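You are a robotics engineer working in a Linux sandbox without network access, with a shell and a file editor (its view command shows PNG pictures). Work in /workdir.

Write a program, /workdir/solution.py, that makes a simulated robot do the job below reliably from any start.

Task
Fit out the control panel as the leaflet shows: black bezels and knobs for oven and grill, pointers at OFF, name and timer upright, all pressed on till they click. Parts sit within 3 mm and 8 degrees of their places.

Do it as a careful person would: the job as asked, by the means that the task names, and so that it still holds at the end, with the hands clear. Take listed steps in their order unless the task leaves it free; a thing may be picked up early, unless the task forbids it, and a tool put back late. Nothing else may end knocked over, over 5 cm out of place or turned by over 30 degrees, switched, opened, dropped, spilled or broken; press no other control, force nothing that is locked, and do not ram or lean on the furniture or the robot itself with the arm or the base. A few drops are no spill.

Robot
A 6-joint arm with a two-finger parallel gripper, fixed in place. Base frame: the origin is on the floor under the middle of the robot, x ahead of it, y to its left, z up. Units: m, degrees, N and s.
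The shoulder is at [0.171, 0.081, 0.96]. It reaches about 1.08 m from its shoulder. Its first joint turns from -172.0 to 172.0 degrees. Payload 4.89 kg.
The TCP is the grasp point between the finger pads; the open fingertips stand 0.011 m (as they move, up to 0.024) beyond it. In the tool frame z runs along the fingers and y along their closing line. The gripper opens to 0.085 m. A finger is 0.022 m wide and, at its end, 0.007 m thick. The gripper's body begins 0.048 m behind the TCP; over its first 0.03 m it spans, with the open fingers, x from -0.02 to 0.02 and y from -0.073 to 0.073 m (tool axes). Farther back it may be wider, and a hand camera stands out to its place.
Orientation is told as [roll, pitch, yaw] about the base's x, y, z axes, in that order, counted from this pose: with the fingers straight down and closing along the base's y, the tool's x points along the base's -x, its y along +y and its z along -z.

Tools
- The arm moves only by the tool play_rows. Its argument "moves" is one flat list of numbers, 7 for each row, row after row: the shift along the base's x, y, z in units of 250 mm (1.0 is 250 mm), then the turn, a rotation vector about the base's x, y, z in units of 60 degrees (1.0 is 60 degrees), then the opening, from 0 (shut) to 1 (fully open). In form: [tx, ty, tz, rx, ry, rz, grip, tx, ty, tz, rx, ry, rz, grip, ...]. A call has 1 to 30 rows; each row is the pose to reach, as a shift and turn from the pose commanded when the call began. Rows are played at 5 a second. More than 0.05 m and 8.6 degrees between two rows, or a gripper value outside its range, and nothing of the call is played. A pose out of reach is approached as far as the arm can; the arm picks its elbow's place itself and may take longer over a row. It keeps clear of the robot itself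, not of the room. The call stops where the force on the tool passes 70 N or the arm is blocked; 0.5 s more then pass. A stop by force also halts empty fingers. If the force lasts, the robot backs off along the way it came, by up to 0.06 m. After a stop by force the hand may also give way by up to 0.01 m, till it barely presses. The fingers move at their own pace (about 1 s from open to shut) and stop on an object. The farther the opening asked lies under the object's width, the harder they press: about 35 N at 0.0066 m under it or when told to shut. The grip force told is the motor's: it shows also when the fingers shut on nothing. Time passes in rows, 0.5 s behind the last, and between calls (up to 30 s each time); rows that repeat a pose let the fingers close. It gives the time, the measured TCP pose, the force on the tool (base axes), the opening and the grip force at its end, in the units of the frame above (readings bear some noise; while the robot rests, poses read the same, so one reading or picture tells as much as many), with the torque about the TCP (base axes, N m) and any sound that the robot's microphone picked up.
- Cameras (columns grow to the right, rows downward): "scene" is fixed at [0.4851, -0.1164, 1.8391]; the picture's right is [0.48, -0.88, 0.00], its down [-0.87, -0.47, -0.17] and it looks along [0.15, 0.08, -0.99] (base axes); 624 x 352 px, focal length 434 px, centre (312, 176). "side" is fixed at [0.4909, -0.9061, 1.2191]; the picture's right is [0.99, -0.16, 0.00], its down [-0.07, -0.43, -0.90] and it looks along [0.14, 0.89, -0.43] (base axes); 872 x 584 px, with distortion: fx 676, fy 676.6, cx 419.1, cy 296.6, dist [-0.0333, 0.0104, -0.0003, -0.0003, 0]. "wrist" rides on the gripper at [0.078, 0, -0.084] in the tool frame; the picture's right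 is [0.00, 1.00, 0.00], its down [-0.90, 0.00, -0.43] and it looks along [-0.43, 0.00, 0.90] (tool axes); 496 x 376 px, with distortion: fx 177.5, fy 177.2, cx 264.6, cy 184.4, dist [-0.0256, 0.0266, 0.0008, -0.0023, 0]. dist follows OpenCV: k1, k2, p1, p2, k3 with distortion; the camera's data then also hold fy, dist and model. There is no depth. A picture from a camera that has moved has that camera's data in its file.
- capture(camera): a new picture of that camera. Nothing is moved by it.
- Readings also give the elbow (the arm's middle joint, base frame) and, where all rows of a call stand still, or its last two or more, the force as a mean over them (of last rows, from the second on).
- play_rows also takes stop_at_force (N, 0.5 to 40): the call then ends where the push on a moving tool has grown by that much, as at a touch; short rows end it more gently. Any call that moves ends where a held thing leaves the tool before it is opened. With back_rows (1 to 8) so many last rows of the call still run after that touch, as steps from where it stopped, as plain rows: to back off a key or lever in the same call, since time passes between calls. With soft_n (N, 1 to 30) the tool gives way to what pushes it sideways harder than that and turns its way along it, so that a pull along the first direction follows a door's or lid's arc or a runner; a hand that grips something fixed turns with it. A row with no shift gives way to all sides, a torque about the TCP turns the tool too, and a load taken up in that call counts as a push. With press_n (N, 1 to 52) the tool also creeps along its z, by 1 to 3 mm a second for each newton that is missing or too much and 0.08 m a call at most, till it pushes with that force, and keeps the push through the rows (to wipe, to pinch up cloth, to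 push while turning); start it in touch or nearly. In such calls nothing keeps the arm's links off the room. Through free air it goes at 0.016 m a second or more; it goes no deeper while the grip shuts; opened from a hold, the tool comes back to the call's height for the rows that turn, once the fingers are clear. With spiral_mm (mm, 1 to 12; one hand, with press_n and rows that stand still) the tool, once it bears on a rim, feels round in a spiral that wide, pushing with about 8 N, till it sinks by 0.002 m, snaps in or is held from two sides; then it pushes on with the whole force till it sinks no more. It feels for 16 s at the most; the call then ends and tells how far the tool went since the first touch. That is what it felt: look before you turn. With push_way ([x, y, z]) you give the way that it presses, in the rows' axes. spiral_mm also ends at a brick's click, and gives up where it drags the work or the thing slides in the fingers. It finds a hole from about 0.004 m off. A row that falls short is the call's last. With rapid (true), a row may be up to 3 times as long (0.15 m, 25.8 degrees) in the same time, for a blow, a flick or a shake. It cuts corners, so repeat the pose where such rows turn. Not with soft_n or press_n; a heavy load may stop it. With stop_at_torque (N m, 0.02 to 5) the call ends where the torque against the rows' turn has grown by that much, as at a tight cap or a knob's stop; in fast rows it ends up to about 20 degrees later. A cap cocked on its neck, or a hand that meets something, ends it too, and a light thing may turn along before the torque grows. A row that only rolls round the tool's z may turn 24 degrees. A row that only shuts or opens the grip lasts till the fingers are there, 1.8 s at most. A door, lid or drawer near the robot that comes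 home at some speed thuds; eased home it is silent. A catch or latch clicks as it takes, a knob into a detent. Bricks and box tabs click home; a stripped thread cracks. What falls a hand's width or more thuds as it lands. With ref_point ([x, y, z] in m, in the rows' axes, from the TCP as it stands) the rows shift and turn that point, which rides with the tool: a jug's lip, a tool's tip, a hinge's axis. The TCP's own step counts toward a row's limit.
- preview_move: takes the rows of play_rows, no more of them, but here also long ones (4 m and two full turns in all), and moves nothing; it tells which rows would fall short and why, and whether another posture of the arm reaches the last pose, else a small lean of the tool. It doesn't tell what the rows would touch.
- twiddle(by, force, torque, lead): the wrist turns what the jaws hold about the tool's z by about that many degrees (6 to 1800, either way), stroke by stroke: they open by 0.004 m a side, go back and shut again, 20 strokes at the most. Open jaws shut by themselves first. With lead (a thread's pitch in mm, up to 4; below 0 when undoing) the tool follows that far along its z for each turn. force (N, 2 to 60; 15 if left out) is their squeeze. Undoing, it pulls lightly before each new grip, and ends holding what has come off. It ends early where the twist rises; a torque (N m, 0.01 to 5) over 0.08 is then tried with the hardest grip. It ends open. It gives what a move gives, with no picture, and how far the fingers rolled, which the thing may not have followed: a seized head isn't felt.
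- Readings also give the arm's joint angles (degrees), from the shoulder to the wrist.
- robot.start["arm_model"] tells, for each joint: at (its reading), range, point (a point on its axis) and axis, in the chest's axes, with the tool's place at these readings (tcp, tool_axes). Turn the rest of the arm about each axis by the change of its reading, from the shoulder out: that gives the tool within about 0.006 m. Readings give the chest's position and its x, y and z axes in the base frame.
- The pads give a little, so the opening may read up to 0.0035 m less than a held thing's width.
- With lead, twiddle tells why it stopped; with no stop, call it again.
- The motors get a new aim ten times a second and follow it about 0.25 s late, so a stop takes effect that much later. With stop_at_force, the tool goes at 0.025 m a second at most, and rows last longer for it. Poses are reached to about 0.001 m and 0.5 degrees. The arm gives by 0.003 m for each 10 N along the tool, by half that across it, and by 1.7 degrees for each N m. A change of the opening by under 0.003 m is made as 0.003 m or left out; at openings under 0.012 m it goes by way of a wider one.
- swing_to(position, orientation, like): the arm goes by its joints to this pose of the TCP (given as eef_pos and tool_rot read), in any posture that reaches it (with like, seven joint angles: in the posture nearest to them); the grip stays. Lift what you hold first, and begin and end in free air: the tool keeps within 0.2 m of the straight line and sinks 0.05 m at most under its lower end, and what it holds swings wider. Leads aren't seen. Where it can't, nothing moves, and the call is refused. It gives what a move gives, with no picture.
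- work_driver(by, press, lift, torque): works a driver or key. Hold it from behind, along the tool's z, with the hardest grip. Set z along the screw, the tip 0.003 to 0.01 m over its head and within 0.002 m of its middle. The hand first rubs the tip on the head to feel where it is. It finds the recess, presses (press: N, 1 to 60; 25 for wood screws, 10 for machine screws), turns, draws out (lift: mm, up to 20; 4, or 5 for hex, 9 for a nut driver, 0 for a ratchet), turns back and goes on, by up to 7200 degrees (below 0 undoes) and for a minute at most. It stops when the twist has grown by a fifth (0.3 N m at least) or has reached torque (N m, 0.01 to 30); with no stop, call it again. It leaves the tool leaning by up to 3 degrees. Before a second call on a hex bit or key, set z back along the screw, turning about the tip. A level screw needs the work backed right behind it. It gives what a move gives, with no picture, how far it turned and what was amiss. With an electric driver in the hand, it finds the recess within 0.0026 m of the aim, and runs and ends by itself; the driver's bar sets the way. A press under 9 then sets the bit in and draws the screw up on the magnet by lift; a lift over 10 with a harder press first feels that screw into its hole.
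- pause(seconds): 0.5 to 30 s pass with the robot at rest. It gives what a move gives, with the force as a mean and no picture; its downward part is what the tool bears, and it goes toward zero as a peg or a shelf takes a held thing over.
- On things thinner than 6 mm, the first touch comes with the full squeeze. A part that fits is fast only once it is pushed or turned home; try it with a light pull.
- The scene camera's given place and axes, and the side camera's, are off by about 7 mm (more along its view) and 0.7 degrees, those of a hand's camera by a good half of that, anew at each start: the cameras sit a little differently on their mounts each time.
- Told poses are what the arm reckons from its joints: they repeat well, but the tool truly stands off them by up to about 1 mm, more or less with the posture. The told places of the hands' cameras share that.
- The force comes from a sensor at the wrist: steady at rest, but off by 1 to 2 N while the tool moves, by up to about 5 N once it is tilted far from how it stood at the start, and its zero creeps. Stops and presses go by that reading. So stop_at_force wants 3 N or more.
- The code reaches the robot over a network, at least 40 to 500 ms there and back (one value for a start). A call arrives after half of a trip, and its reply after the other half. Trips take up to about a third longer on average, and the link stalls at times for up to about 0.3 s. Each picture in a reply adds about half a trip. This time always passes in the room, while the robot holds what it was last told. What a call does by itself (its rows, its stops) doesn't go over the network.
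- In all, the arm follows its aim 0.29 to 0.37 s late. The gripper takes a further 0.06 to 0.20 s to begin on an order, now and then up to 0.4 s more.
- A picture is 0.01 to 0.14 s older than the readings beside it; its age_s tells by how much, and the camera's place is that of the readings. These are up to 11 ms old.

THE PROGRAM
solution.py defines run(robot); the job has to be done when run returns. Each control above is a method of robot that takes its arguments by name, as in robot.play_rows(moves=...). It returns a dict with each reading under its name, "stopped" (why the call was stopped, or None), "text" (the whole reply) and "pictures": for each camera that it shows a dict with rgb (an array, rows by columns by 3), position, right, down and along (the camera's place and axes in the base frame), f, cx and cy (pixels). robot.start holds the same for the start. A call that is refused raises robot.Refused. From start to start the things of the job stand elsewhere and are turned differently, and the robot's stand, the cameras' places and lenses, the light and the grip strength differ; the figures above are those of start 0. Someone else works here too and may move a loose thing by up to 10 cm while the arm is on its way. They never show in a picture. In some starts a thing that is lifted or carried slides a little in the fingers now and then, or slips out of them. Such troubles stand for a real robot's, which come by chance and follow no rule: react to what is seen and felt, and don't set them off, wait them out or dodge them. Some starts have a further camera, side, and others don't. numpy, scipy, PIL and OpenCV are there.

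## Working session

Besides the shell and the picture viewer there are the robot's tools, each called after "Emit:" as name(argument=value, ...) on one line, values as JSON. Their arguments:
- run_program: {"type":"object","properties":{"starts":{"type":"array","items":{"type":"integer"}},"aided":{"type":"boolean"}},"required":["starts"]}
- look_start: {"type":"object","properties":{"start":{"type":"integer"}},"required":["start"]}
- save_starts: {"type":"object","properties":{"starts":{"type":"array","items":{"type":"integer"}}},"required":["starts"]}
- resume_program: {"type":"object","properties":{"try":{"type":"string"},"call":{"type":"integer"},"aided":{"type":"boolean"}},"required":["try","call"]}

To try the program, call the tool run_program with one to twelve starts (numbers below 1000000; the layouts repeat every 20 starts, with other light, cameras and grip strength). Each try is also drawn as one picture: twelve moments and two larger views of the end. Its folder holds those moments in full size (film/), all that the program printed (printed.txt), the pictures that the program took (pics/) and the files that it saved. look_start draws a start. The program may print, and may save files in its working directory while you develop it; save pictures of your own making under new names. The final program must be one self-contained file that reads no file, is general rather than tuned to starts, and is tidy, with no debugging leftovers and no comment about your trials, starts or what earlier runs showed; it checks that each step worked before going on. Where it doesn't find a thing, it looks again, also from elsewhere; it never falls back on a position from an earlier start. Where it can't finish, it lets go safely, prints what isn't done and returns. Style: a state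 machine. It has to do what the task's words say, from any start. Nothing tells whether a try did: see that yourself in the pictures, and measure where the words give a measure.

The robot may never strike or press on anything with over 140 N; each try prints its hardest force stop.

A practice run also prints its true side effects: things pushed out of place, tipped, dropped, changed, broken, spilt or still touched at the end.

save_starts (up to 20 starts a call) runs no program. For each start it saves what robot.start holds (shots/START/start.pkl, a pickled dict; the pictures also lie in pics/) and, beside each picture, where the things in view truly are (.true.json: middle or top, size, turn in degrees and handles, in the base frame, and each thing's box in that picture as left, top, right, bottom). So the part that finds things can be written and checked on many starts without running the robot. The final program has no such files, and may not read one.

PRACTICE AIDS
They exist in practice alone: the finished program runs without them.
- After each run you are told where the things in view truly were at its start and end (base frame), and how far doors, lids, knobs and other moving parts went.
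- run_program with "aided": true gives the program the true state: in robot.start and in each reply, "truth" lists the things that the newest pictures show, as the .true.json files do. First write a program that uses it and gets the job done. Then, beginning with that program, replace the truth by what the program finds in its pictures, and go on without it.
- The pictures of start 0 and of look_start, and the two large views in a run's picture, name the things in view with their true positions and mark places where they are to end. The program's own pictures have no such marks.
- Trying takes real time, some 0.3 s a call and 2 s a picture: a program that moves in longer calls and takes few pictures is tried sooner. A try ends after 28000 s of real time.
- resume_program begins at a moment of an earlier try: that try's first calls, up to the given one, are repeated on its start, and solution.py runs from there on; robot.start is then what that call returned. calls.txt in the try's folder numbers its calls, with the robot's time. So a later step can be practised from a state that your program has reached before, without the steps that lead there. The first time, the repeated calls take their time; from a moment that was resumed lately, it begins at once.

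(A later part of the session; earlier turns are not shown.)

Emit:
run_program(starts=[49,63,67,71,74,76])

```text
start 49: the program ran to its end; ended at 1284 s after 561 calls; force stops 0; side effects: none; picture: runs/012_start49/film.png
truly, at the start (base frame, m): blue control panel middle [0.814, -0.103, 0.77], turned -91.0 degrees; brass bezel middle [0.554, 0.293, 0.756], turned 125.0 degrees; brass bezel middle [0.593, 0.196, 0.756], turned -89.0 degrees; brass bezel middle [0.596, 0.028, 0.756], turned -89.0 degrees; brass bezel middle [0.63, -0.053, 0.756], turned -47.0 degrees; brass bezel middle [0.704, 0.294, 0.756], turned 130.0 degrees; black bezel middle [0.594, 0.112, 0.756], turned -89.0 degrees; black bezel middle [0.691, 0.193, 0.756], turned -93.0 degrees; timer module middle [0.674, -0.333, 0.763], turned -90.0 degrees; brass pointer knob middle [0.597, -0.177, 0.766], turned -70.0 degrees; brass pointer knob middle [0.599, -0.355, 0.766], turned -63.0 degrees; brass pointer knob middle [0.575, -0.423, 0.766], turned 102.0 degrees; brass pointer knob middle [0.675, -0.177, 0.766], turned -100.0 degrees; brass pointer knob middle [0.699, -0.255, 0.766], turned 93.0 degrees; black pointer knob middle [0.597, -0.26, 0.766], turned -55.0 degrees; black pointer knob middle [0.597, -0.513, 0.766], turned -110.0 degrees
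truly, at the end (base frame, m): blue control panel middle [0.814, -0.103, 0.77], turned -91.0 degrees; brass bezel middle [0.794, 0.087, 0.782], turned 59.0 degrees; brass bezel middle [0.792, -0.123, 0.782], turned -107.0 degrees; brass bezel middle [0.793, -0.052, 0.782], turned -121.0 degrees; brass bezel middle [0.793, 0.017, 0.782], turned -75.0 degrees; brass bezel middle [0.795, 0.157, 0.782], turned 167.0 degrees; black bezel middle [0.79, -0.363, 0.782], turned -109.0 degrees; black bezel middle [0.791, -0.293, 0.782], turned -152.0 degrees; timer module middle [0.839, -0.208, 0.777], turned -90.0 degrees; brass pointer knob middle [0.795, 0.087, 0.801], turned -92.0 degrees; brass pointer knob middle [0.794, -0.053, 0.801], turned -90.0 degrees; brass pointer knob middle [0.796, 0.157, 0.801], turned -90.0 degrees; brass pointer knob middle [0.793, -0.123, 0.801], turned -90.0 degrees; brass pointer knob middle [0.795, 0.017, 0.801], turned -90.0 degrees; black pointer knob middle [0.791, -0.363, 0.801], turned -90.0 degrees; black pointer knob middle [0.792, -0.293, 0.801], turned -90.0 degrees
4s cpu1 SURVEY 
333s cpu153 SEARCH orange lamp at 190
860s cpu277 SEARCH timer frame at 105
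1277s cpu342 LEAVE 
undone [] tries [3, 1, 1, 5, 1, 1, 1, 1, 1, 1, 1, 1, 2, 1, 1, 1, 1, 1, 1, 1] rss 469

start 63: the program ran to its end; ended at 2269 s after 1034 calls; force stops 0; side effects: none; picture: runs/012_start63/film.png
truly, at the start (base frame, m): blue control panel middle [0.838, -0.074, 0.77], turned -89.0 degrees; brass bezel middle [0.617, 0.359, 0.756], turned 179.0 degrees; brass bezel middle [0.604, 0.246, 0.756], turned -92.0 degrees; brass bezel middle [0.597, 0.078, 0.756], turned -92.0 degrees; brass bezel middle [0.602, -0.023, 0.756], turned -69.0 degrees; brass bezel middle [0.695, 0.316, 0.756], turned -75.0 degrees; black bezel middle [0.6, 0.162, 0.756], turned -92.0 degrees; black bezel middle [0.682, 0.243, 0.756], turned -92.0 degrees; timer module middle [0.674, -0.283, 0.763], turned -90.0 degrees; brass pointer knob middle [0.62, -0.133, 0.766], turned -176.0 degrees; brass pointer knob middle [0.569, -0.304, 0.766], turned 61.0 degrees; brass pointer knob middle [0.597, -0.378, 0.766], turned -30.0 degrees; brass pointer knob middle [0.683, -0.095, 0.766], turned 31.0 degrees; brass pointer knob middle [0.674, -0.2, 0.766], turned -160.0 degrees; black pointer knob middle [0.597, -0.21, 0.766], turned -55.0 degrees; black pointer knob middle [0.638, -0.514, 0.762], turned -33.0 degrees
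truly, at the end (base frame, m): blue control panel middle [0.838, -0.074, 0.77], turned -89.0 degrees; brass bezel middle [0.814, 0.047, 0.782], turned 112.0 degrees; brass bezel middle [0.815, -0.023, 0.782], turned -150.0 degrees; brass bezel middle [0.816, -0.093, 0.782], turned -101.0 degrees; brass bezel middle [0.812, 0.116, 0.782], turned -90.0 degrees; brass bezel middle [0.811, 0.186, 0.782], turned -40.0 degrees; black bezel middle [0.818, -0.264, 0.782], turned -140.0 degrees; black bezel middle [0.819, -0.334, 0.782], turned -141.0 degrees; timer module middle [0.864, -0.178, 0.777], turned -89.0 degrees; brass pointer knob middle [0.817, -0.094, 0.801], turned -89.0 degrees; brass pointer knob middle [0.814, 0.116, 0.801], turned -90.0 degrees; brass pointer knob middle [0.816, -0.024, 0.801], turned -90.0 degrees; brass pointer knob middle [0.626, 0.214, 0.766], turned -172.0 degrees; brass pointer knob middle [0.815, 0.046, 0.801], turned -89.0 degrees; black pointer knob middle [0.821, -0.334, 0.801], turned -89.0 degrees; black pointer knob middle [0.82, -0.264, 0.801], turned -89.0 degrees
1s cpu1 SURVEY 
234s cpu112 SEARCH red lamp at 260
244s cpu137 SURVEY red lamp at 260
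986s cpu299 SEARCH brass knob at -50
1116s cpu326 SEARCH brass knob at -190
1420s cpu458 SEARCH brass knob at -260
2263s cpu810 LEAVE 
undone ['brass knob at -260 mm along the panel'] tries [1, 1, 9, 1, 1, 1, 1, 1, 1, 1, 1, 1, 1, 1, 1, 1, 2, 1, 2, 32] rss 1629

start 67: the program ran to its end; ended at 1079 s after 526 calls; force stops 0; side effects: none; picture: runs/012_start67/film.png
truly, at the start (base frame, m): blue control panel middle [0.841, -0.015, 0.77], turned -92.0 degrees; brass bezel middle [0.574, 0.41, 0.756], turned 130.0 degrees; brass bezel middle [0.603, 0.328, 0.756], turned 99.0 degrees; brass bezel middle [0.596, 0.121, 0.756], turned -90.0 degrees; brass bezel middle [0.596, 0.037, 0.756], turned -90.0 degrees; brass bezel middle [0.7, 0.414, 0.756], turned 79.0 degrees; black bezel middle [0.596, 0.205, 0.756], turned -90.0 degrees; black bezel middle [0.703, 0.33, 0.756], turned 103.0 degrees; timer module middle [0.697, -0.232, 0.763], turned 93.0 degrees; brass pointer knob middle [0.597, -0.076, 0.766], turned -70.0 degrees; brass pointer knob middle [0.597, -0.245, 0.766], turned -125.0 degrees; brass pointer knob middle [0.597, -0.328, 0.766], turned -30.0 degrees; brass pointer knob middle [0.675, -0.077, 0.766], turned -100.0 degrees; brass pointer knob middle [0.674, -0.15, 0.766], turned -160.0 degrees; black pointer knob middle [0.597, -0.16, 0.766], turned -55.0 degrees; black pointer knob middle [0.597, -0.413, 0.766], turned -110.0 degrees
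truly, at the end (base frame, m): blue control panel middle [0.842, -0.015, 0.77], turned -92.0 degrees; brass bezel middle [0.825, 0.176, 0.782], turned 150.0 degrees; brass bezel middle [0.819, -0.035, 0.782], turned 70.0 degrees; brass bezel middle [0.821, 0.036, 0.782], turned -135.0 degrees; brass bezel middle [0.823, 0.106, 0.782], turned -121.0 degrees; brass bezel middle [0.827, 0.245, 0.782], turned 97.0 degrees; black bezel middle [0.812, -0.274, 0.782], turned -135.0 degrees; black bezel middle [0.814, -0.204, 0.782], turned 36.0 degrees; timer module middle [0.863, -0.121, 0.777], turned -92.0 degrees; brass pointer knob middle [0.82, -0.035, 0.801], turned -92.0 degrees; brass pointer knob middle [0.822, 0.035, 0.801], turned -91.0 degrees; brass pointer knob middle [0.824, 0.105, 0.801], turned -92.0 degrees; brass pointer knob middle [0.828, 0.245, 0.801], turned -92.0 degrees; brass pointer knob middle [0.826, 0.175, 0.801], turned -91.0 degrees; black pointer knob middle [0.813, -0.275, 0.801], turned -91.0 degrees; black pointer knob middle [0.815, -0.205, 0.801], turned -92.0 degrees
3s cpu1 SURVEY 
139s cpu100 SEARCH button at 105
1072s cpu279 LEAVE 
undone [] tries [3, 1, 2, 1, 1, 1, 1, 1, 1, 1, 1, 1, 1, 1, 1, 1, 1, 1, 1, 1] rss 418

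start 71: the program ran to its end; ended at 1005 s after 502 calls; force stops 0; side effects: none; picture: runs/012_start71/film.png
truly, at the start (base frame, m): blue control panel middle [0.836, -0.125, 0.77], turned -89.0 degrees; brass bezel middle [0.594, 0.307, 0.756], turned 163.0 degrees; brass bezel middle [0.583, 0.196, 0.756], turned 102.0 degrees; brass bezel middle [0.596, 0.021, 0.756], turned -90.0 degrees; brass bezel middle [0.614, -0.07, 0.756], turned 110.0 degrees; brass bezel middle [0.674, 0.273, 0.756], turned -90.0 degrees; black bezel middle [0.596, 0.105, 0.756], turned -90.0 degrees; black bezel middle [0.665, 0.194, 0.756], turned -157.0 degrees; timer module middle [0.674, -0.333, 0.763], turned -90.0 degrees; brass pointer knob middle [0.621, -0.158, 0.766], turned 28.0 degrees; brass pointer knob middle [0.597, -0.345, 0.766], turned -125.0 degrees; brass pointer knob middle [0.597, -0.428, 0.766], turned -30.0 degrees; brass pointer knob middle [0.722, -0.188, 0.763], turned 99.0 degrees; brass pointer knob middle [0.675, -0.25, 0.766], turned -160.0 degrees; black pointer knob middle [0.597, -0.26, 0.766], turned -55.0 degrees; black pointer knob middle [0.614, -0.493, 0.766], turned -17.0 degrees
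truly, at the end (base frame, m): blue control panel middle [0.836, -0.125, 0.77], turned -89.0 degrees; brass bezel middle [0.813, -0.076, 0.782], turned 103.0 degrees; brass bezel middle [0.812, -0.005, 0.782], turned 59.0 degrees; brass bezel middle [0.815, -0.145, 0.782], turned -94.0 degrees; brass bezel middle [0.811, 0.064, 0.782], turned 86.0 degrees; brass bezel middle [0.808, 0.134, 0.782], turned -154.0 degrees; black bezel middle [0.818, -0.316, 0.782], turned -135.0 degrees; black bezel middle [0.82, -0.386, 0.782], turned 167.0 degrees; timer module middle [0.864, -0.229, 0.777], turned -89.0 degrees; brass pointer knob middle [0.811, 0.064, 0.801], turned -90.0 degrees; brass pointer knob middle [0.816, -0.146, 0.801], turned -89.0 degrees; brass pointer knob middle [0.814, -0.076, 0.801], turned -89.0 degrees; brass pointer knob middle [0.81, 0.134, 0.801], turned -89.0 degrees; brass pointer knob middle [0.813, -0.006, 0.801], turned -87.0 degrees; black pointer knob middle [0.82, -0.316, 0.801], turned -89.0 degrees; black pointer knob middle [0.822, -0.386, 0.801], turned -89.0 degrees
3s cpu1 SURVEY 
997s cpu224 LEAVE 
undone [] tries [1, 1, 1, 2, 1, 1, 1, 1, 1, 1, 1, 1, 1, 1, 1, 1, 1, 1, 1, 1] rss 415

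start 74: the program ran to its end; ended at 1195 s after 563 calls; force stops 0; side effects: none; picture: runs/012_start74/film.png
truly, at the start (base frame, m): blue control panel middle [0.824, -0.098, 0.77], turned -90.0 degrees; brass bezel middle [0.585, 0.302, 0.756], turned 62.0 degrees; brass bezel middle [0.578, 0.183, 0.756], turned -101.0 degrees; brass bezel middle [0.596, 0.021, 0.756], turned -90.0 degrees; brass bezel middle [0.596, -0.063, 0.756], turned -90.0 degrees; brass bezel middle [0.719, 0.295, 0.754], turned -71.0 degrees; black bezel middle [0.596, 0.105, 0.756], turned -90.0 degrees; black bezel middle [0.691, 0.212, 0.756], turned -162.0 degrees; timer module middle [0.687, -0.342, 0.763], turned -92.0 degrees; brass pointer knob middle [0.617, -0.183, 0.766], turned -72.0 degrees; brass pointer knob middle [0.61, -0.352, 0.766], turned -127.0 degrees; brass pointer knob middle [0.606, -0.434, 0.766], turned -32.0 degrees; brass pointer knob middle [0.695, -0.187, 0.766], turned -102.0 degrees; brass pointer knob middle [0.691, -0.26, 0.766], turned -162.0 degrees; black pointer knob middle [0.613, -0.267, 0.766], turned -57.0 degrees; black pointer knob middle [0.593, -0.519, 0.766], turned -82.0 degrees
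truly, at the end (base frame, m): blue control panel middle [0.824, -0.098, 0.77], turned -90.0 degrees; brass bezel middle [0.802, -0.048, 0.782], turned 0.0 degrees; brass bezel middle [0.803, 0.092, 0.782], turned 94.0 degrees; brass bezel middle [0.802, -0.118, 0.782], turned -74.0 degrees; brass bezel middle [0.802, 0.021, 0.782], turned -121.0 degrees; brass bezel middle [0.803, 0.162, 0.782], turned -56.0 degrees; black bezel middle [0.8, -0.358, 0.782], turned -114.0 degrees; black bezel middle [0.8, -0.289, 0.782], turned 148.0 degrees; timer module middle [0.848, -0.204, 0.777], turned -90.0 degrees; brass pointer knob middle [0.804, 0.162, 0.801], turned -91.0 degrees; brass pointer knob middle [0.803, -0.048, 0.801], turned -90.0 degrees; brass pointer knob middle [0.804, 0.022, 0.801], turned -90.0 degrees; brass pointer knob middle [0.804, 0.092, 0.801], turned -90.0 degrees; brass pointer knob middle [0.803, -0.118, 0.801], turned -90.0 degrees; black pointer knob middle [0.802, -0.358, 0.801], turned -90.0 degrees; black pointer knob middle [0.802, -0.288, 0.801], turned -90.0 degrees
4s cpu1 SURVEY 
519s cpu187 SEARCH brass bezel at 20
572s cpu211 SEARCH brass bezel at 20
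746s cpu259 SEARCH brass bezel at -190
1187s cpu341 LEAVE 
undone [] tries [2, 1, 1, 1, 1, 1, 1, 3, 1, 1, 2, 1, 1, 1, 1, 1, 1, 1, 1, 1] rss 433

start 76: the program ran to its end; ended at 1876 s after 888 calls; force stops 0; side effects: cp knob2 on the floor; picture: runs/012_start76/film.png
truly, at the start (base frame, m): blue control panel middle [0.985, -0.046, 0.77], turned -90.0 degrees; brass bezel middle [0.712, 0.349, 0.756], turned -28.0 degrees; brass bezel middle [0.746, 0.239, 0.756], turned -90.0 degrees; brass bezel middle [0.746, 0.071, 0.756], turned -90.0 degrees; brass bezel middle [0.746, -0.013, 0.756], turned -90.0 degrees; brass bezel middle [0.835, 0.345, 0.756], turned 155.0 degrees; black bezel middle [0.764, 0.148, 0.756], turned -163.0 degrees; black bezel middle [0.824, 0.239, 0.756], turned -90.0 degrees; timer module middle [0.782, -0.294, 0.763], turned 138.0 degrees; brass pointer knob middle [0.747, -0.126, 0.766], turned -70.0 degrees; brass pointer knob middle [0.699, -0.285, 0.763], turned -63.0 degrees; brass pointer knob middle [0.698, -0.364, 0.762], turned -59.0 degrees; brass pointer knob middle [0.839, -0.102, 0.766], turned 17.0 degrees; brass pointer knob middle [0.824, -0.2, 0.766], turned -160.0 degrees; black pointer knob middle [0.76, -0.221, 0.766], turned -20.0 degrees; black pointer knob middle [0.772, -0.501, 0.766], turned 129.0 degrees
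truly, at the end (base frame, m): blue control panel middle [0.985, -0.046, 0.77], turned -90.0 degrees; brass bezel middle [0.964, 0.144, 0.782], turned 53.0 degrees; brass bezel middle [0.963, 0.004, 0.782], turned -137.0 degrees; brass bezel middle [0.963, 0.074, 0.782], turned -127.0 degrees; brass bezel middle [0.963, -0.066, 0.782], turned -94.0 degrees; brass bezel middle [0.964, 0.214, 0.782], turned 164.0 degrees; black bezel middle [0.962, -0.236, 0.782], turned 151.0 degrees; black bezel middle [0.961, -0.306, 0.782], turned -128.0 degrees; timer module middle [1.009, -0.151, 0.777], turned -90.0 degrees; brass pointer knob middle [0.964, -0.066, 0.801], turned -90.0 degrees; brass pointer knob middle [0.965, 0.144, 0.801], turned -90.0 degrees; brass pointer knob middle [0.197, -0.841, 0.014], turned 91.0 degrees; brass pointer knob middle [0.965, 0.074, 0.801], turned -90.0 degrees; brass pointer knob middle [0.964, 0.004, 0.801], turned -90.0 degrees; black pointer knob middle [0.962, -0.306, 0.801], turned -90.0 degrees; black pointer knob middle [0.963, -0.236, 0.801], turned -90.0 degrees
1s cpu1 SURVEY 
642s cpu191 SEARCH brass bezel at -50
1139s cpu274 SEARCH brass knob at -190
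1222s cpu291 SURVEY brass knob at -260
1296s cpu314 SURVEY brass knob at -260
1401s cpu339 SURVEY brass knob at -260
1508s cpu363 SURVEY brass knob at -260
1607s cpu387 SURVEY brass knob at -260
1710s cpu415 SURVEY brass knob at -260
1820s cpu438 SURVEY brass knob at -260
1868s cpu443 LEAVE 
undone ['brass knob at -260 mm along the panel'] tries [1, 1, 1, 2, 2, 1, 1, 1, 2, 1, 1, 1, 1, 1, 1, 1, 1, 1, 2, 35] rss 529
```

```bash
cd /workdir; ls; ls src; wc -l src/*; grep -c RESCUE runs/012_start49/log.txt; cat runs/012_start63/printed.txt | tail -20
```

```text
all8.sh
base.py
build.sh
cal12.pkl
cal4.pkl
calib0.py
calib1.py
chk.py
dev.py
dev_hooks.py
dev_survey.py
gmm.py
hand0.py
lg.sh
mock.py
pics
runs
shots
solution.py
src
src_v1
src_v2
start0
t1.py
t10.py
t11.py
t12.py
t13.py
t14.py
t15.py
t16.py
t17.py
t2.py
t20.py
t21.py
t22.py
t23.py
t24.py
t25.py
t26.py
t27.py
t28.py
t29.py
t3.py
t30.py
t4.py
t5.py
t6.py
t7.py
t8.py
t9.py
v
vis_common.py
00_head.py
10_arm.py
20_view.py
30_panel.py
40_shapes.py
42_parts.py
45_fixtures.py
47_colours.py
50_closeup.py
55_search.py
60_grasps.py
70_bench.py
80_job.py
   77 src/00_head.py
  130 src/10_arm.py
   85 src/20_view.py
   97 src/30_panel.py
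  137 src/40_shapes.py
  119 src/42_parts.py
   72 src/45_fixtures.py
   65 src/47_colours.py
  147 src/50_closeup.py
  191 src/55_search.py
  273 src/60_grasps.py
  140 src/70_bench.py
  349 src/80_job.py
 1882 total
1
1s cpu1 SURVEY 
234s cpu112 SEARCH red lamp at 260
244s cpu137 SURVEY red lamp at 260
986s cpu299 SEARCH brass knob at -50
1116s cpu326 SEARCH brass knob at -190
1420s cpu458 SEARCH brass knob at -260
2263s cpu810 LEAVE 
undone ['brass knob at -260 mm along the panel'] tries [1, 1, 9, 1, 1, 1, 1, 1, 1, 1, 1, 1, 1, 1, 1, 1, 2, 1, 2, 32] rss 1629
```

```bash
cd /workdir; cat src/80_job.py
```

```text
# ---------------------------------------------------------------- the state machine

LOOKOUTS = [(0.60, -0.05, 1.05), (0.62, 0.22, 1.05), (0.62, -0.30, 1.05)]
# Rows of camera places in the panel's frame: first x, last x, pictures, y, height over the floor, yaw of the hand.
SURVEY_ROWS = [(-0.31, 0.21, 5, -0.03, 0.94, 0), (0.45, -0.48, 10, -0.27, 0.94, 0),
               (-0.40, 0.53, 10, -0.14, 0.94, 180), (0.31, -0.21, 5, -0.01, 0.98, 180)]
INSPECTION_ROW = (-0.34, 0.34, 9, -0.06, 0.96, 0)
TRIES_A_ROUND, ROUNDS, MOST_SURVEYS = 16, 2, 7
HOVER, LIFT_CLEAR, HEADROOM, OVER_LOOSE_PARTS = 0.03, 0.024, 0.012, TRAY_TOP + 0.03
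GIVE_PER_NEWTON = 0.5 * MM
ENTERED = 7.5 * MM  # a part no higher than this over its seat has found its way in
NO_LOAD = np.zeros((0, 3))


class State(Enum):
    (FIND_PANEL, SURVEY, CHOOSE, PLAN_PART, SEARCH, LOOK, GRASP, LIFT, CARRY, GIVE_BACK, SET_DOWN, INSERT, PRESS,
     INSPECT, LEAVE, DONE) = range(16)


class Job:
    """Each state is a method that does one step, checks it and returns the next state."""

    def __init__(self, robot):
        self.robot, self.arm, self.bench = robot, Arm(robot), Bench()
        self.state, self.surveys, self.panel_in_doubt = State.FIND_PANEL, 0, False
        self.seat = self.part = self.plan = self.terrain = self.lost_at = None

    def run(self):
        while self.state is not State.DONE:
            dev_state(self)  # DEV
            try:
                self.state = getattr(self, self.state.name.lower())()
            except self.robot.Refused as refusal:
                print("The robot refused a move:", refusal)
                self.state = State.DONE if self.state is State.LEAVE else State.LEAVE

    # ------------------------------------------------------------ moves and pictures

    def picture(self, keep=True):
        reply = self.robot.capture(camera="wrist")
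        view = View(reply["pictures"]["wrist"], self.arm.tool, self.arm.opening, self.bench.mount)
        view.truth = reply.get("truth")  # DEV
        if keep:
            self.bench.views.append(view)
        return view

    def shortfall(self, poses, load):
        """How much higher each pose has to be for the hand and its load to pass safely."""
        openings = (self.arm.opening, self.arm.opening if len(load) else self.arm.grip)
        narrow, wide = sorted(round(opening, 3) for opening in openings)
        poses, points = np.array(poses), np.vstack([*hand_probes(wide, narrow)[1:], load])
        room = self.terrain.room(poses, points, [3])[0]
        return HEADROOM - np.minimum(room, apply(poses, points)[..., 2].min(1) - OVER_LOOSE_PARTS)

    def travel(self, goal, load=NO_LOAD):
        """Go to a pose, or as low over it as is safe, and no higher on the way than it takes; False if stopped."""
        start, goal = self.arm.tool, shifted(goal, max(0, self.shortfall([goal], load)[0]) * UP)
        path = np.array([start] + straight_path(start, goal, 0.01))
        short = self.shortfall(path, load)
        height = (path[:, 2, 3] + short)[short > 0].max(initial=0)
        over_start, over_goal = (shifted(pose, max(0, height - pose[2, 3]) * UP) for pose in (start, goal))
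        return self.arm.move(over_start, over_goal, goal)

    def picture_from(self, camera, yaw):
        """Take a picture with the camera at, or safely over, this place."""
        tool = leaning_pose(camera, CAMERA_IN_TOOL, yaw)
        if tool is not None:
            self.travel(tool)
            self.picture()

    def picture_row(self, row, offset=(0, 0)):
        first_x, last_x, count, y, height, yaw = row
        self.arm.grip = FULL_OPENING
        for x in np.linspace(first_x, last_x, count):
            place = apply(self.bench.panel, (x + offset[0], y + offset[1], height - PANEL_TOP))
            self.picture_from(place, yaw + yaw_of(self.bench.panel))

    def let_go(self, opening):
        self.arm.move_fingers(opening)
        self.arm.move(shifted(self.arm.tool, HOVER * backing(self.arm.tool)))

    def put_down_here(self):
        self.arm.feel_to(shifted(self.arm.tool, (TABLE_TOP - self.arm.tool[2, 3]) * UP), 4)
        self.let_go(min(self.arm.opening + 0.012, FULL_OPENING))

    def hover(self):
        """Open the fingers for the planned grasp and bring them over it."""
        self.arm.grip = self.plan.start.opening
        return self.travel(shifted(self.plan.tool, (HOVER + 0.01) * backing(self.plan.tool)))

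    # ------------------------------------------------------------ helpers for decisions

    @property
    def gripping(self):
        return self.arm.grip == 0 and self.arm.opening > 3 * MM

    @property
    def held_as_planned(self):
        pinch = self.plan.pinch
        return self.gripping and (pinch.rough or -5 * MM < self.arm.opening - pinch.width * MM < 3 * MM)

    def planned(self, part, aside=False):
        """Plan the next move of a part: toward the seat in hand, or only out of the way."""
        seat = self.seat if part.kind is self.seat.kind else self.bench.seat_for(part.kind)
        direct = not aside and seat is self.seat and part.legible and part.failures % 2 == 0
        self.part, self.plan = part, plan_move(self.bench.terrain(part), part, self.bench.seat_pose(seat), direct)
        return self.plan is not None

    def lose(self, place):
        """The part isn't where it should be: look for it round a place."""
        self.lost_at = place
        return State.SEARCH

    def lose_from_hand(self):
        """The part has left the fingers.  Over its seat it may have dropped into that, where it hardly shows."""
        place = self.arm.tool[:3, 3]
        self.seat.in_doubt = self.plan.goal.seated and np.linalg.norm((place - self.plan.goal.pose[:3, 3])[:2]) < 0.04
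        return self.lose(place)

    # ------------------------------------------------------------ states: finding things

    def find_panel(self):
        views = [View(self.robot.start["pictures"]["scene"])]
        for lookout in LOOKOUTS:
            self.arm.move(pose_of(lookout, TOOL_DOWN))
            views.append(self.picture(keep=False))
            self.bench.panel = find_panel(views)
            if self.bench.panel is not None:
                return State.SURVEY
        return State.LEAVE

    def survey(self):
        """Picture the panel and both trays, from other places each time."""
        bench, first = self.bench, len(self.bench.views)
        if self.surveys == MOST_SURVEYS:
            return State.CHOOSE if bench.trays else State.LEAVE
        self.terrain = bench.terrain()
        for row in SURVEY_ROWS:
            self.picture_row(row, [(0, 0), (0.05, 0.03), (-0.05, -0.03)][self.surveys % 3])
        self.surveys += 1
        return State.CHOOSE if bench.take_stock(first) else State.SURVEY

    def choose(self):
        """Take the next seat in the leaflet's order; one that has had its tries waits for the next round."""
        bench = self.bench
        self.terrain = bench.terrain()
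        open_seats = [seat for seat in bench.seats if bench.ready(seat) and seat.tries < ROUNDS * TRIES_A_ROUND]
        self.seat = min(open_seats, key=lambda seat: seat.tries // TRIES_A_ROUND, default=None)
        step = self.seat.step if self.seat else math.inf
        if self.panel_in_doubt or any(seat.filled and not seat.inspected and seat.step < step for seat in bench.seats):
            return State.INSPECT
        if self.seat is None:
            return State.LEAVE
        self.seat.tries += 1
        if self.seat.in_doubt and bench.nothing_astray(self.seat):
            self.terrain = bench.terrain()
            return State.PRESS
        self.seat.in_doubt = False
        return State.PLAN_PART

    def plan_part(self):
        """Plan a move for a part that fits the seat, or for one that is in that part's way."""
        bench = self.bench
        parts = sorted((part for part in bench.loose if part.kind is self.seat.kind),
                       key=lambda part: (part.failures, round(-part.middle[2], 2), -part.edges))
        if not parts:
            self.seat.tries += TRIES_A_ROUND // 4
            return State.SURVEY
        distances = {other: np.linalg.norm(other.middle - parts[0].middle) - other.kind.radius
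                     for other in bench.loose if other not in parts and other.kind in bench.wanted}
        neighbours = sorted((other for other in distances if distances[other] < 0.06), key=distances.get)
        if any(self.planned(part) for part in parts + neighbours):
            return State.LOOK
        self.seat.tries += TRIES_A_ROUND // 8
        bench.loose.remove(parts[0])
        return self.lose(parts[0].middle)

    def search(self):
        """Picture the surroundings of the place where a part went missing."""
        first, self.terrain, self.arm.grip = len(self.bench.views), self.bench.terrain(), FULL_OPENING
        for x, y in ((0.02, -0.09), (0.02, 0.0), (0.02, 0.09), (-0.12, 0.09), (-0.12, 0.0), (-0.12, -0.09)):
            self.picture_from(np.array([*(self.lost_at[:2] + (x, y)), 0.95]), 0)
        self.bench.review(first, self.lost_at, 0.15)
        return State.CHOOSE

    def look(self):
        """Picture the part from near by, last from just over it, and plan the grasp on that."""
        bench, kind, spot, first = self.bench, self.part.kind, self.part.middle, len(self.bench.views)
        aside = unit(self.plan.tool[:3, 1] * (1, 1, 0))
        self.arm.grip = self.plan.start.opening
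        for side in (-1, 1):
            self.picture_from(spot + 0.07 * side * aside + 0.13 * UP, math.degrees(math.atan2(-aside[0], aside[1])))
        self.hover()
        self.picture()
        bench.review(first, spot, 0.08)
        near = [part for part in bench.loose if part.kind is kind and np.linalg.norm(part.middle - spot) < 0.02]
        part = bench.examine(near[0]) if near else None
        if not part or part.kind is not kind:
            return self.lose(spot)
        dev_part(self, part)  # DEV
        self.terrain = bench.terrain()
        return State.GRASP if self.planned(part) else State.CHOOSE

    # ------------------------------------------------------------ states: moving a part

    def grasp(self):
        arm, plan = self.arm, self.plan
        if self.hover():
            arm.feel_to(plan.tool, 7)
        if gap(arm.tool, plan.tool)[0] < 2.5 * MM:
            if plan.reach_in:
                arm.feel_to(shifted(plan.tool, plan.reach_in * self.bench.panel[:3, 1]), 7, 1.5 * MM)
            arm.move_fingers(0)
            if plan.reach_in:
                arm.feel_to(plan.tool, 15)
            if self.held_as_planned:
                closing = arm.tool[:3, 1]
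                centred = shifted(arm.tool, closing * (closing @ (plan.tool - arm.tool)[:3, 3]))
                plan.grasp = inverse(plan.start.pose) @ centred
                return State.LIFT
        return self.leave_it()

    def leave_it(self):
        """Let go of a part that can't be taken this way, and remember that."""
        self.part.failures += 1
        self.bench.mishaps.append(self.plan.tool)
        self.let_go(self.plan.start.opening)
        return State.CHOOSE

    def lift(self):
        """Draw the part out from under the panel's edge and raise it.  One that is fast in its seat stays there."""
        arm, bench, part = self.arm, self.bench, self.part
        local = apply(inverse(bench.panel) @ self.plan.start.pose, part.kind.corners)
        under = (local[:, 1] + PANEL_SIZE[1] / 2).max() + 2 * MM
        if under > 0 and local[:, 2].max() < -8 * MM and np.abs(local[:, 0]).min() < PANEL_SIZE[0] / 2:
            arm.feel_to(shifted(arm.tool, MM * UP - under * bench.panel[:3, 1]), 15)
        if not arm.feel_to(shifted(arm.tool, LIFT_CLEAR * UP), 12) and self.gripping:
            if part.kind is self.seat.kind and differ(part.kind, part.pose, bench.seat_pose(self.seat)) < 3 * MM:
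                self.seat.filled = True
                bench.loose.remove(part)
            return self.leave_it()
        bench.loose.remove(part)
        self.terrain = bench.terrain()
        return State.CARRY

    def carry(self):
        """Bring the part over its goal."""
        arm, plan = self.arm, self.plan
        load = apply(inverse(plan.grasp), self.part.kind.edge_points[0])
        arrived = self.gripping and self.travel(shifted(plan.goal.pose @ plan.grasp, 0.015 * UP), load)
        if not self.gripping:
            return self.lose_from_hand()
        if plan.goal.seated:
            return State.INSERT if arrived and self.held_as_planned else State.GIVE_BACK
        if arrived:
            return State.SET_DOWN
        self.put_down_here()
        return self.lose(arm.tool[:3, 3])

    def give_back(self):
        """Head for a rest with a part that doesn't go into its seat as it is held."""
        self.panel_in_doubt = True
        self.bench.mishaps.append(self.plan.goal.pose @ self.plan.grasp)
        self.arm.feel_to(shifted(self.arm.tool, LIFT_CLEAR * UP), 25)
        self.plan.goal = plan_rest(self.terrain, self.part.kind, self.plan, self.arm.tool[:3, 3]) or self.plan.start
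        return State.CARRY

    def set_down(self):
        plan = self.plan
        self.arm.feel_to(shifted(plan.goal.pose @ plan.grasp, -2 * MM * UP), 4, 3 * MM)
        self.let_go(plan.goal.opening)
        self.bench.loose.append(Part(self.part.kind, plan.goal.pose, first_view=len(self.bench.views)))
        return State.CHOOSE

    def insert(self):
        """Lower the part into its seat, feeling round for it if it lands on the rim."""
        arm, plan, seat = self.arm, self.plan, self.seat
        goal, clicks = plan.goal.pose @ plan.grasp, arm.clicks
        home = goal[2, 3] - plan.goal.pose[2, 3] + self.bench.seat_pose(seat)[2, 3]
        all_the_way = max(goal[2, 3], home + 2 * MM * seat.kind.clicks) + 2 * MM
        arm.feel_to(goal, 5, 2.5 * MM)
        for spiral, low_enough in ((4, all_the_way), (7, home + ENTERED)):
            if arm.tool[2, 3] > low_enough and self.gripping and arm.clicks == clicks:
                arm.push_down(10, spiral_mm=spiral)
        dev_note("inserted", (arm.tool[:3, 3] - goal[:3, 3]) / MM)  # DEV
        seat.clicked = arm.clicks > clicks
        if not self.gripping:
            return self.lose_from_hand()
        if arm.tool[2, 3] > home + ENTERED and not seat.clicked:
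            return State.GIVE_BACK
        self.let_go(plan.goal.opening)
        return State.PRESS

    def press(self):
        """Feel that the part is in its seat, and press it home with the fingertips; take out one that won't go."""
        arm, bench, seat, clicks = self.arm, self.bench, self.seat, self.arm.clicks
        pose, force = bench.seat_pose(seat), 0
        home, arm.grip = plan_press(self.terrain, seat.kind, pose)
        arrived = self.travel(shifted(home, (0.04 if seat.in_doubt else 0.014) * UP))
        felt = arrived and not arm.feel_to(shifted(home, -4 * MM * UP), 4, 2.5 * MM)
        entered = felt and arm.tool[2, 3] < home[2, 3] + ENTERED
        while entered and not seat.filled and force < 45:
            force = max(30, force + 15)
            arm.push_down(force)
            seat.clicked |= arm.clicks > clicks
            dev_note("pressed", force, (arm.tool[:3, 3] - home[:3, 3]) / MM, arm.clicks - clicks)  # DEV
            seat.filled = (seat.clicked or not seat.kind.clicks) and abs(arm.tool[2, 3] - home[2, 3]) < 2.5 * MM
        standing = Part(seat.kind, shifted(pose, max(0, arm.tool[2, 3] - home[2, 3]) * UP), first_view=len(bench.views))
        arm.move(shifted(arm.tool, (HOVER + GIVE_PER_NEWTON * force) * UP))
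        looked, seat.in_doubt = seat.in_doubt, False
        if seat.filled:
            return State.CHOOSE
        seat.inspected, self.panel_in_doubt = False, True
        if (entered or felt and looked) and self.planned(standing, aside=True):
            bench.loose.append(standing)
            self.terrain = bench.terrain()
            return State.GRASP
        seat.in_doubt = felt
        return self.lose(pose[:3, 3])

    # ------------------------------------------------------------ states: checking and ending

    def inspect(self):
        """See where the panel stands now, and that the parts fitted since the last inspection sit in their places."""
        bench, first, self.panel_in_doubt = self.bench, len(self.bench.views), False
        self.picture_row(INSPECTION_ROW)
        bench.follow_panel(bench.views[first:])
        for seat in bench.seats:
            if seat.filled and not seat.inspected and not bench.inspect(seat, bench.views[first:]):
                return self.lose(bench.seat_pose(seat)[:3, 3])
        return State.CHOOSE

    def leave(self):
        """Put down whatever is in the hand and take the hand clear of the table."""
        if self.gripping:
            self.put_down_here()
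        if self.terrain:
            self.travel(pose_of(LOOKOUTS[0], TOOL_DOWN))
        return State.DONE


def run(robot):
    job = Job(robot)
    job.run()
    for seat in job.bench.seats:
        if not seat.filled:
            print("Not done:", seat)
```

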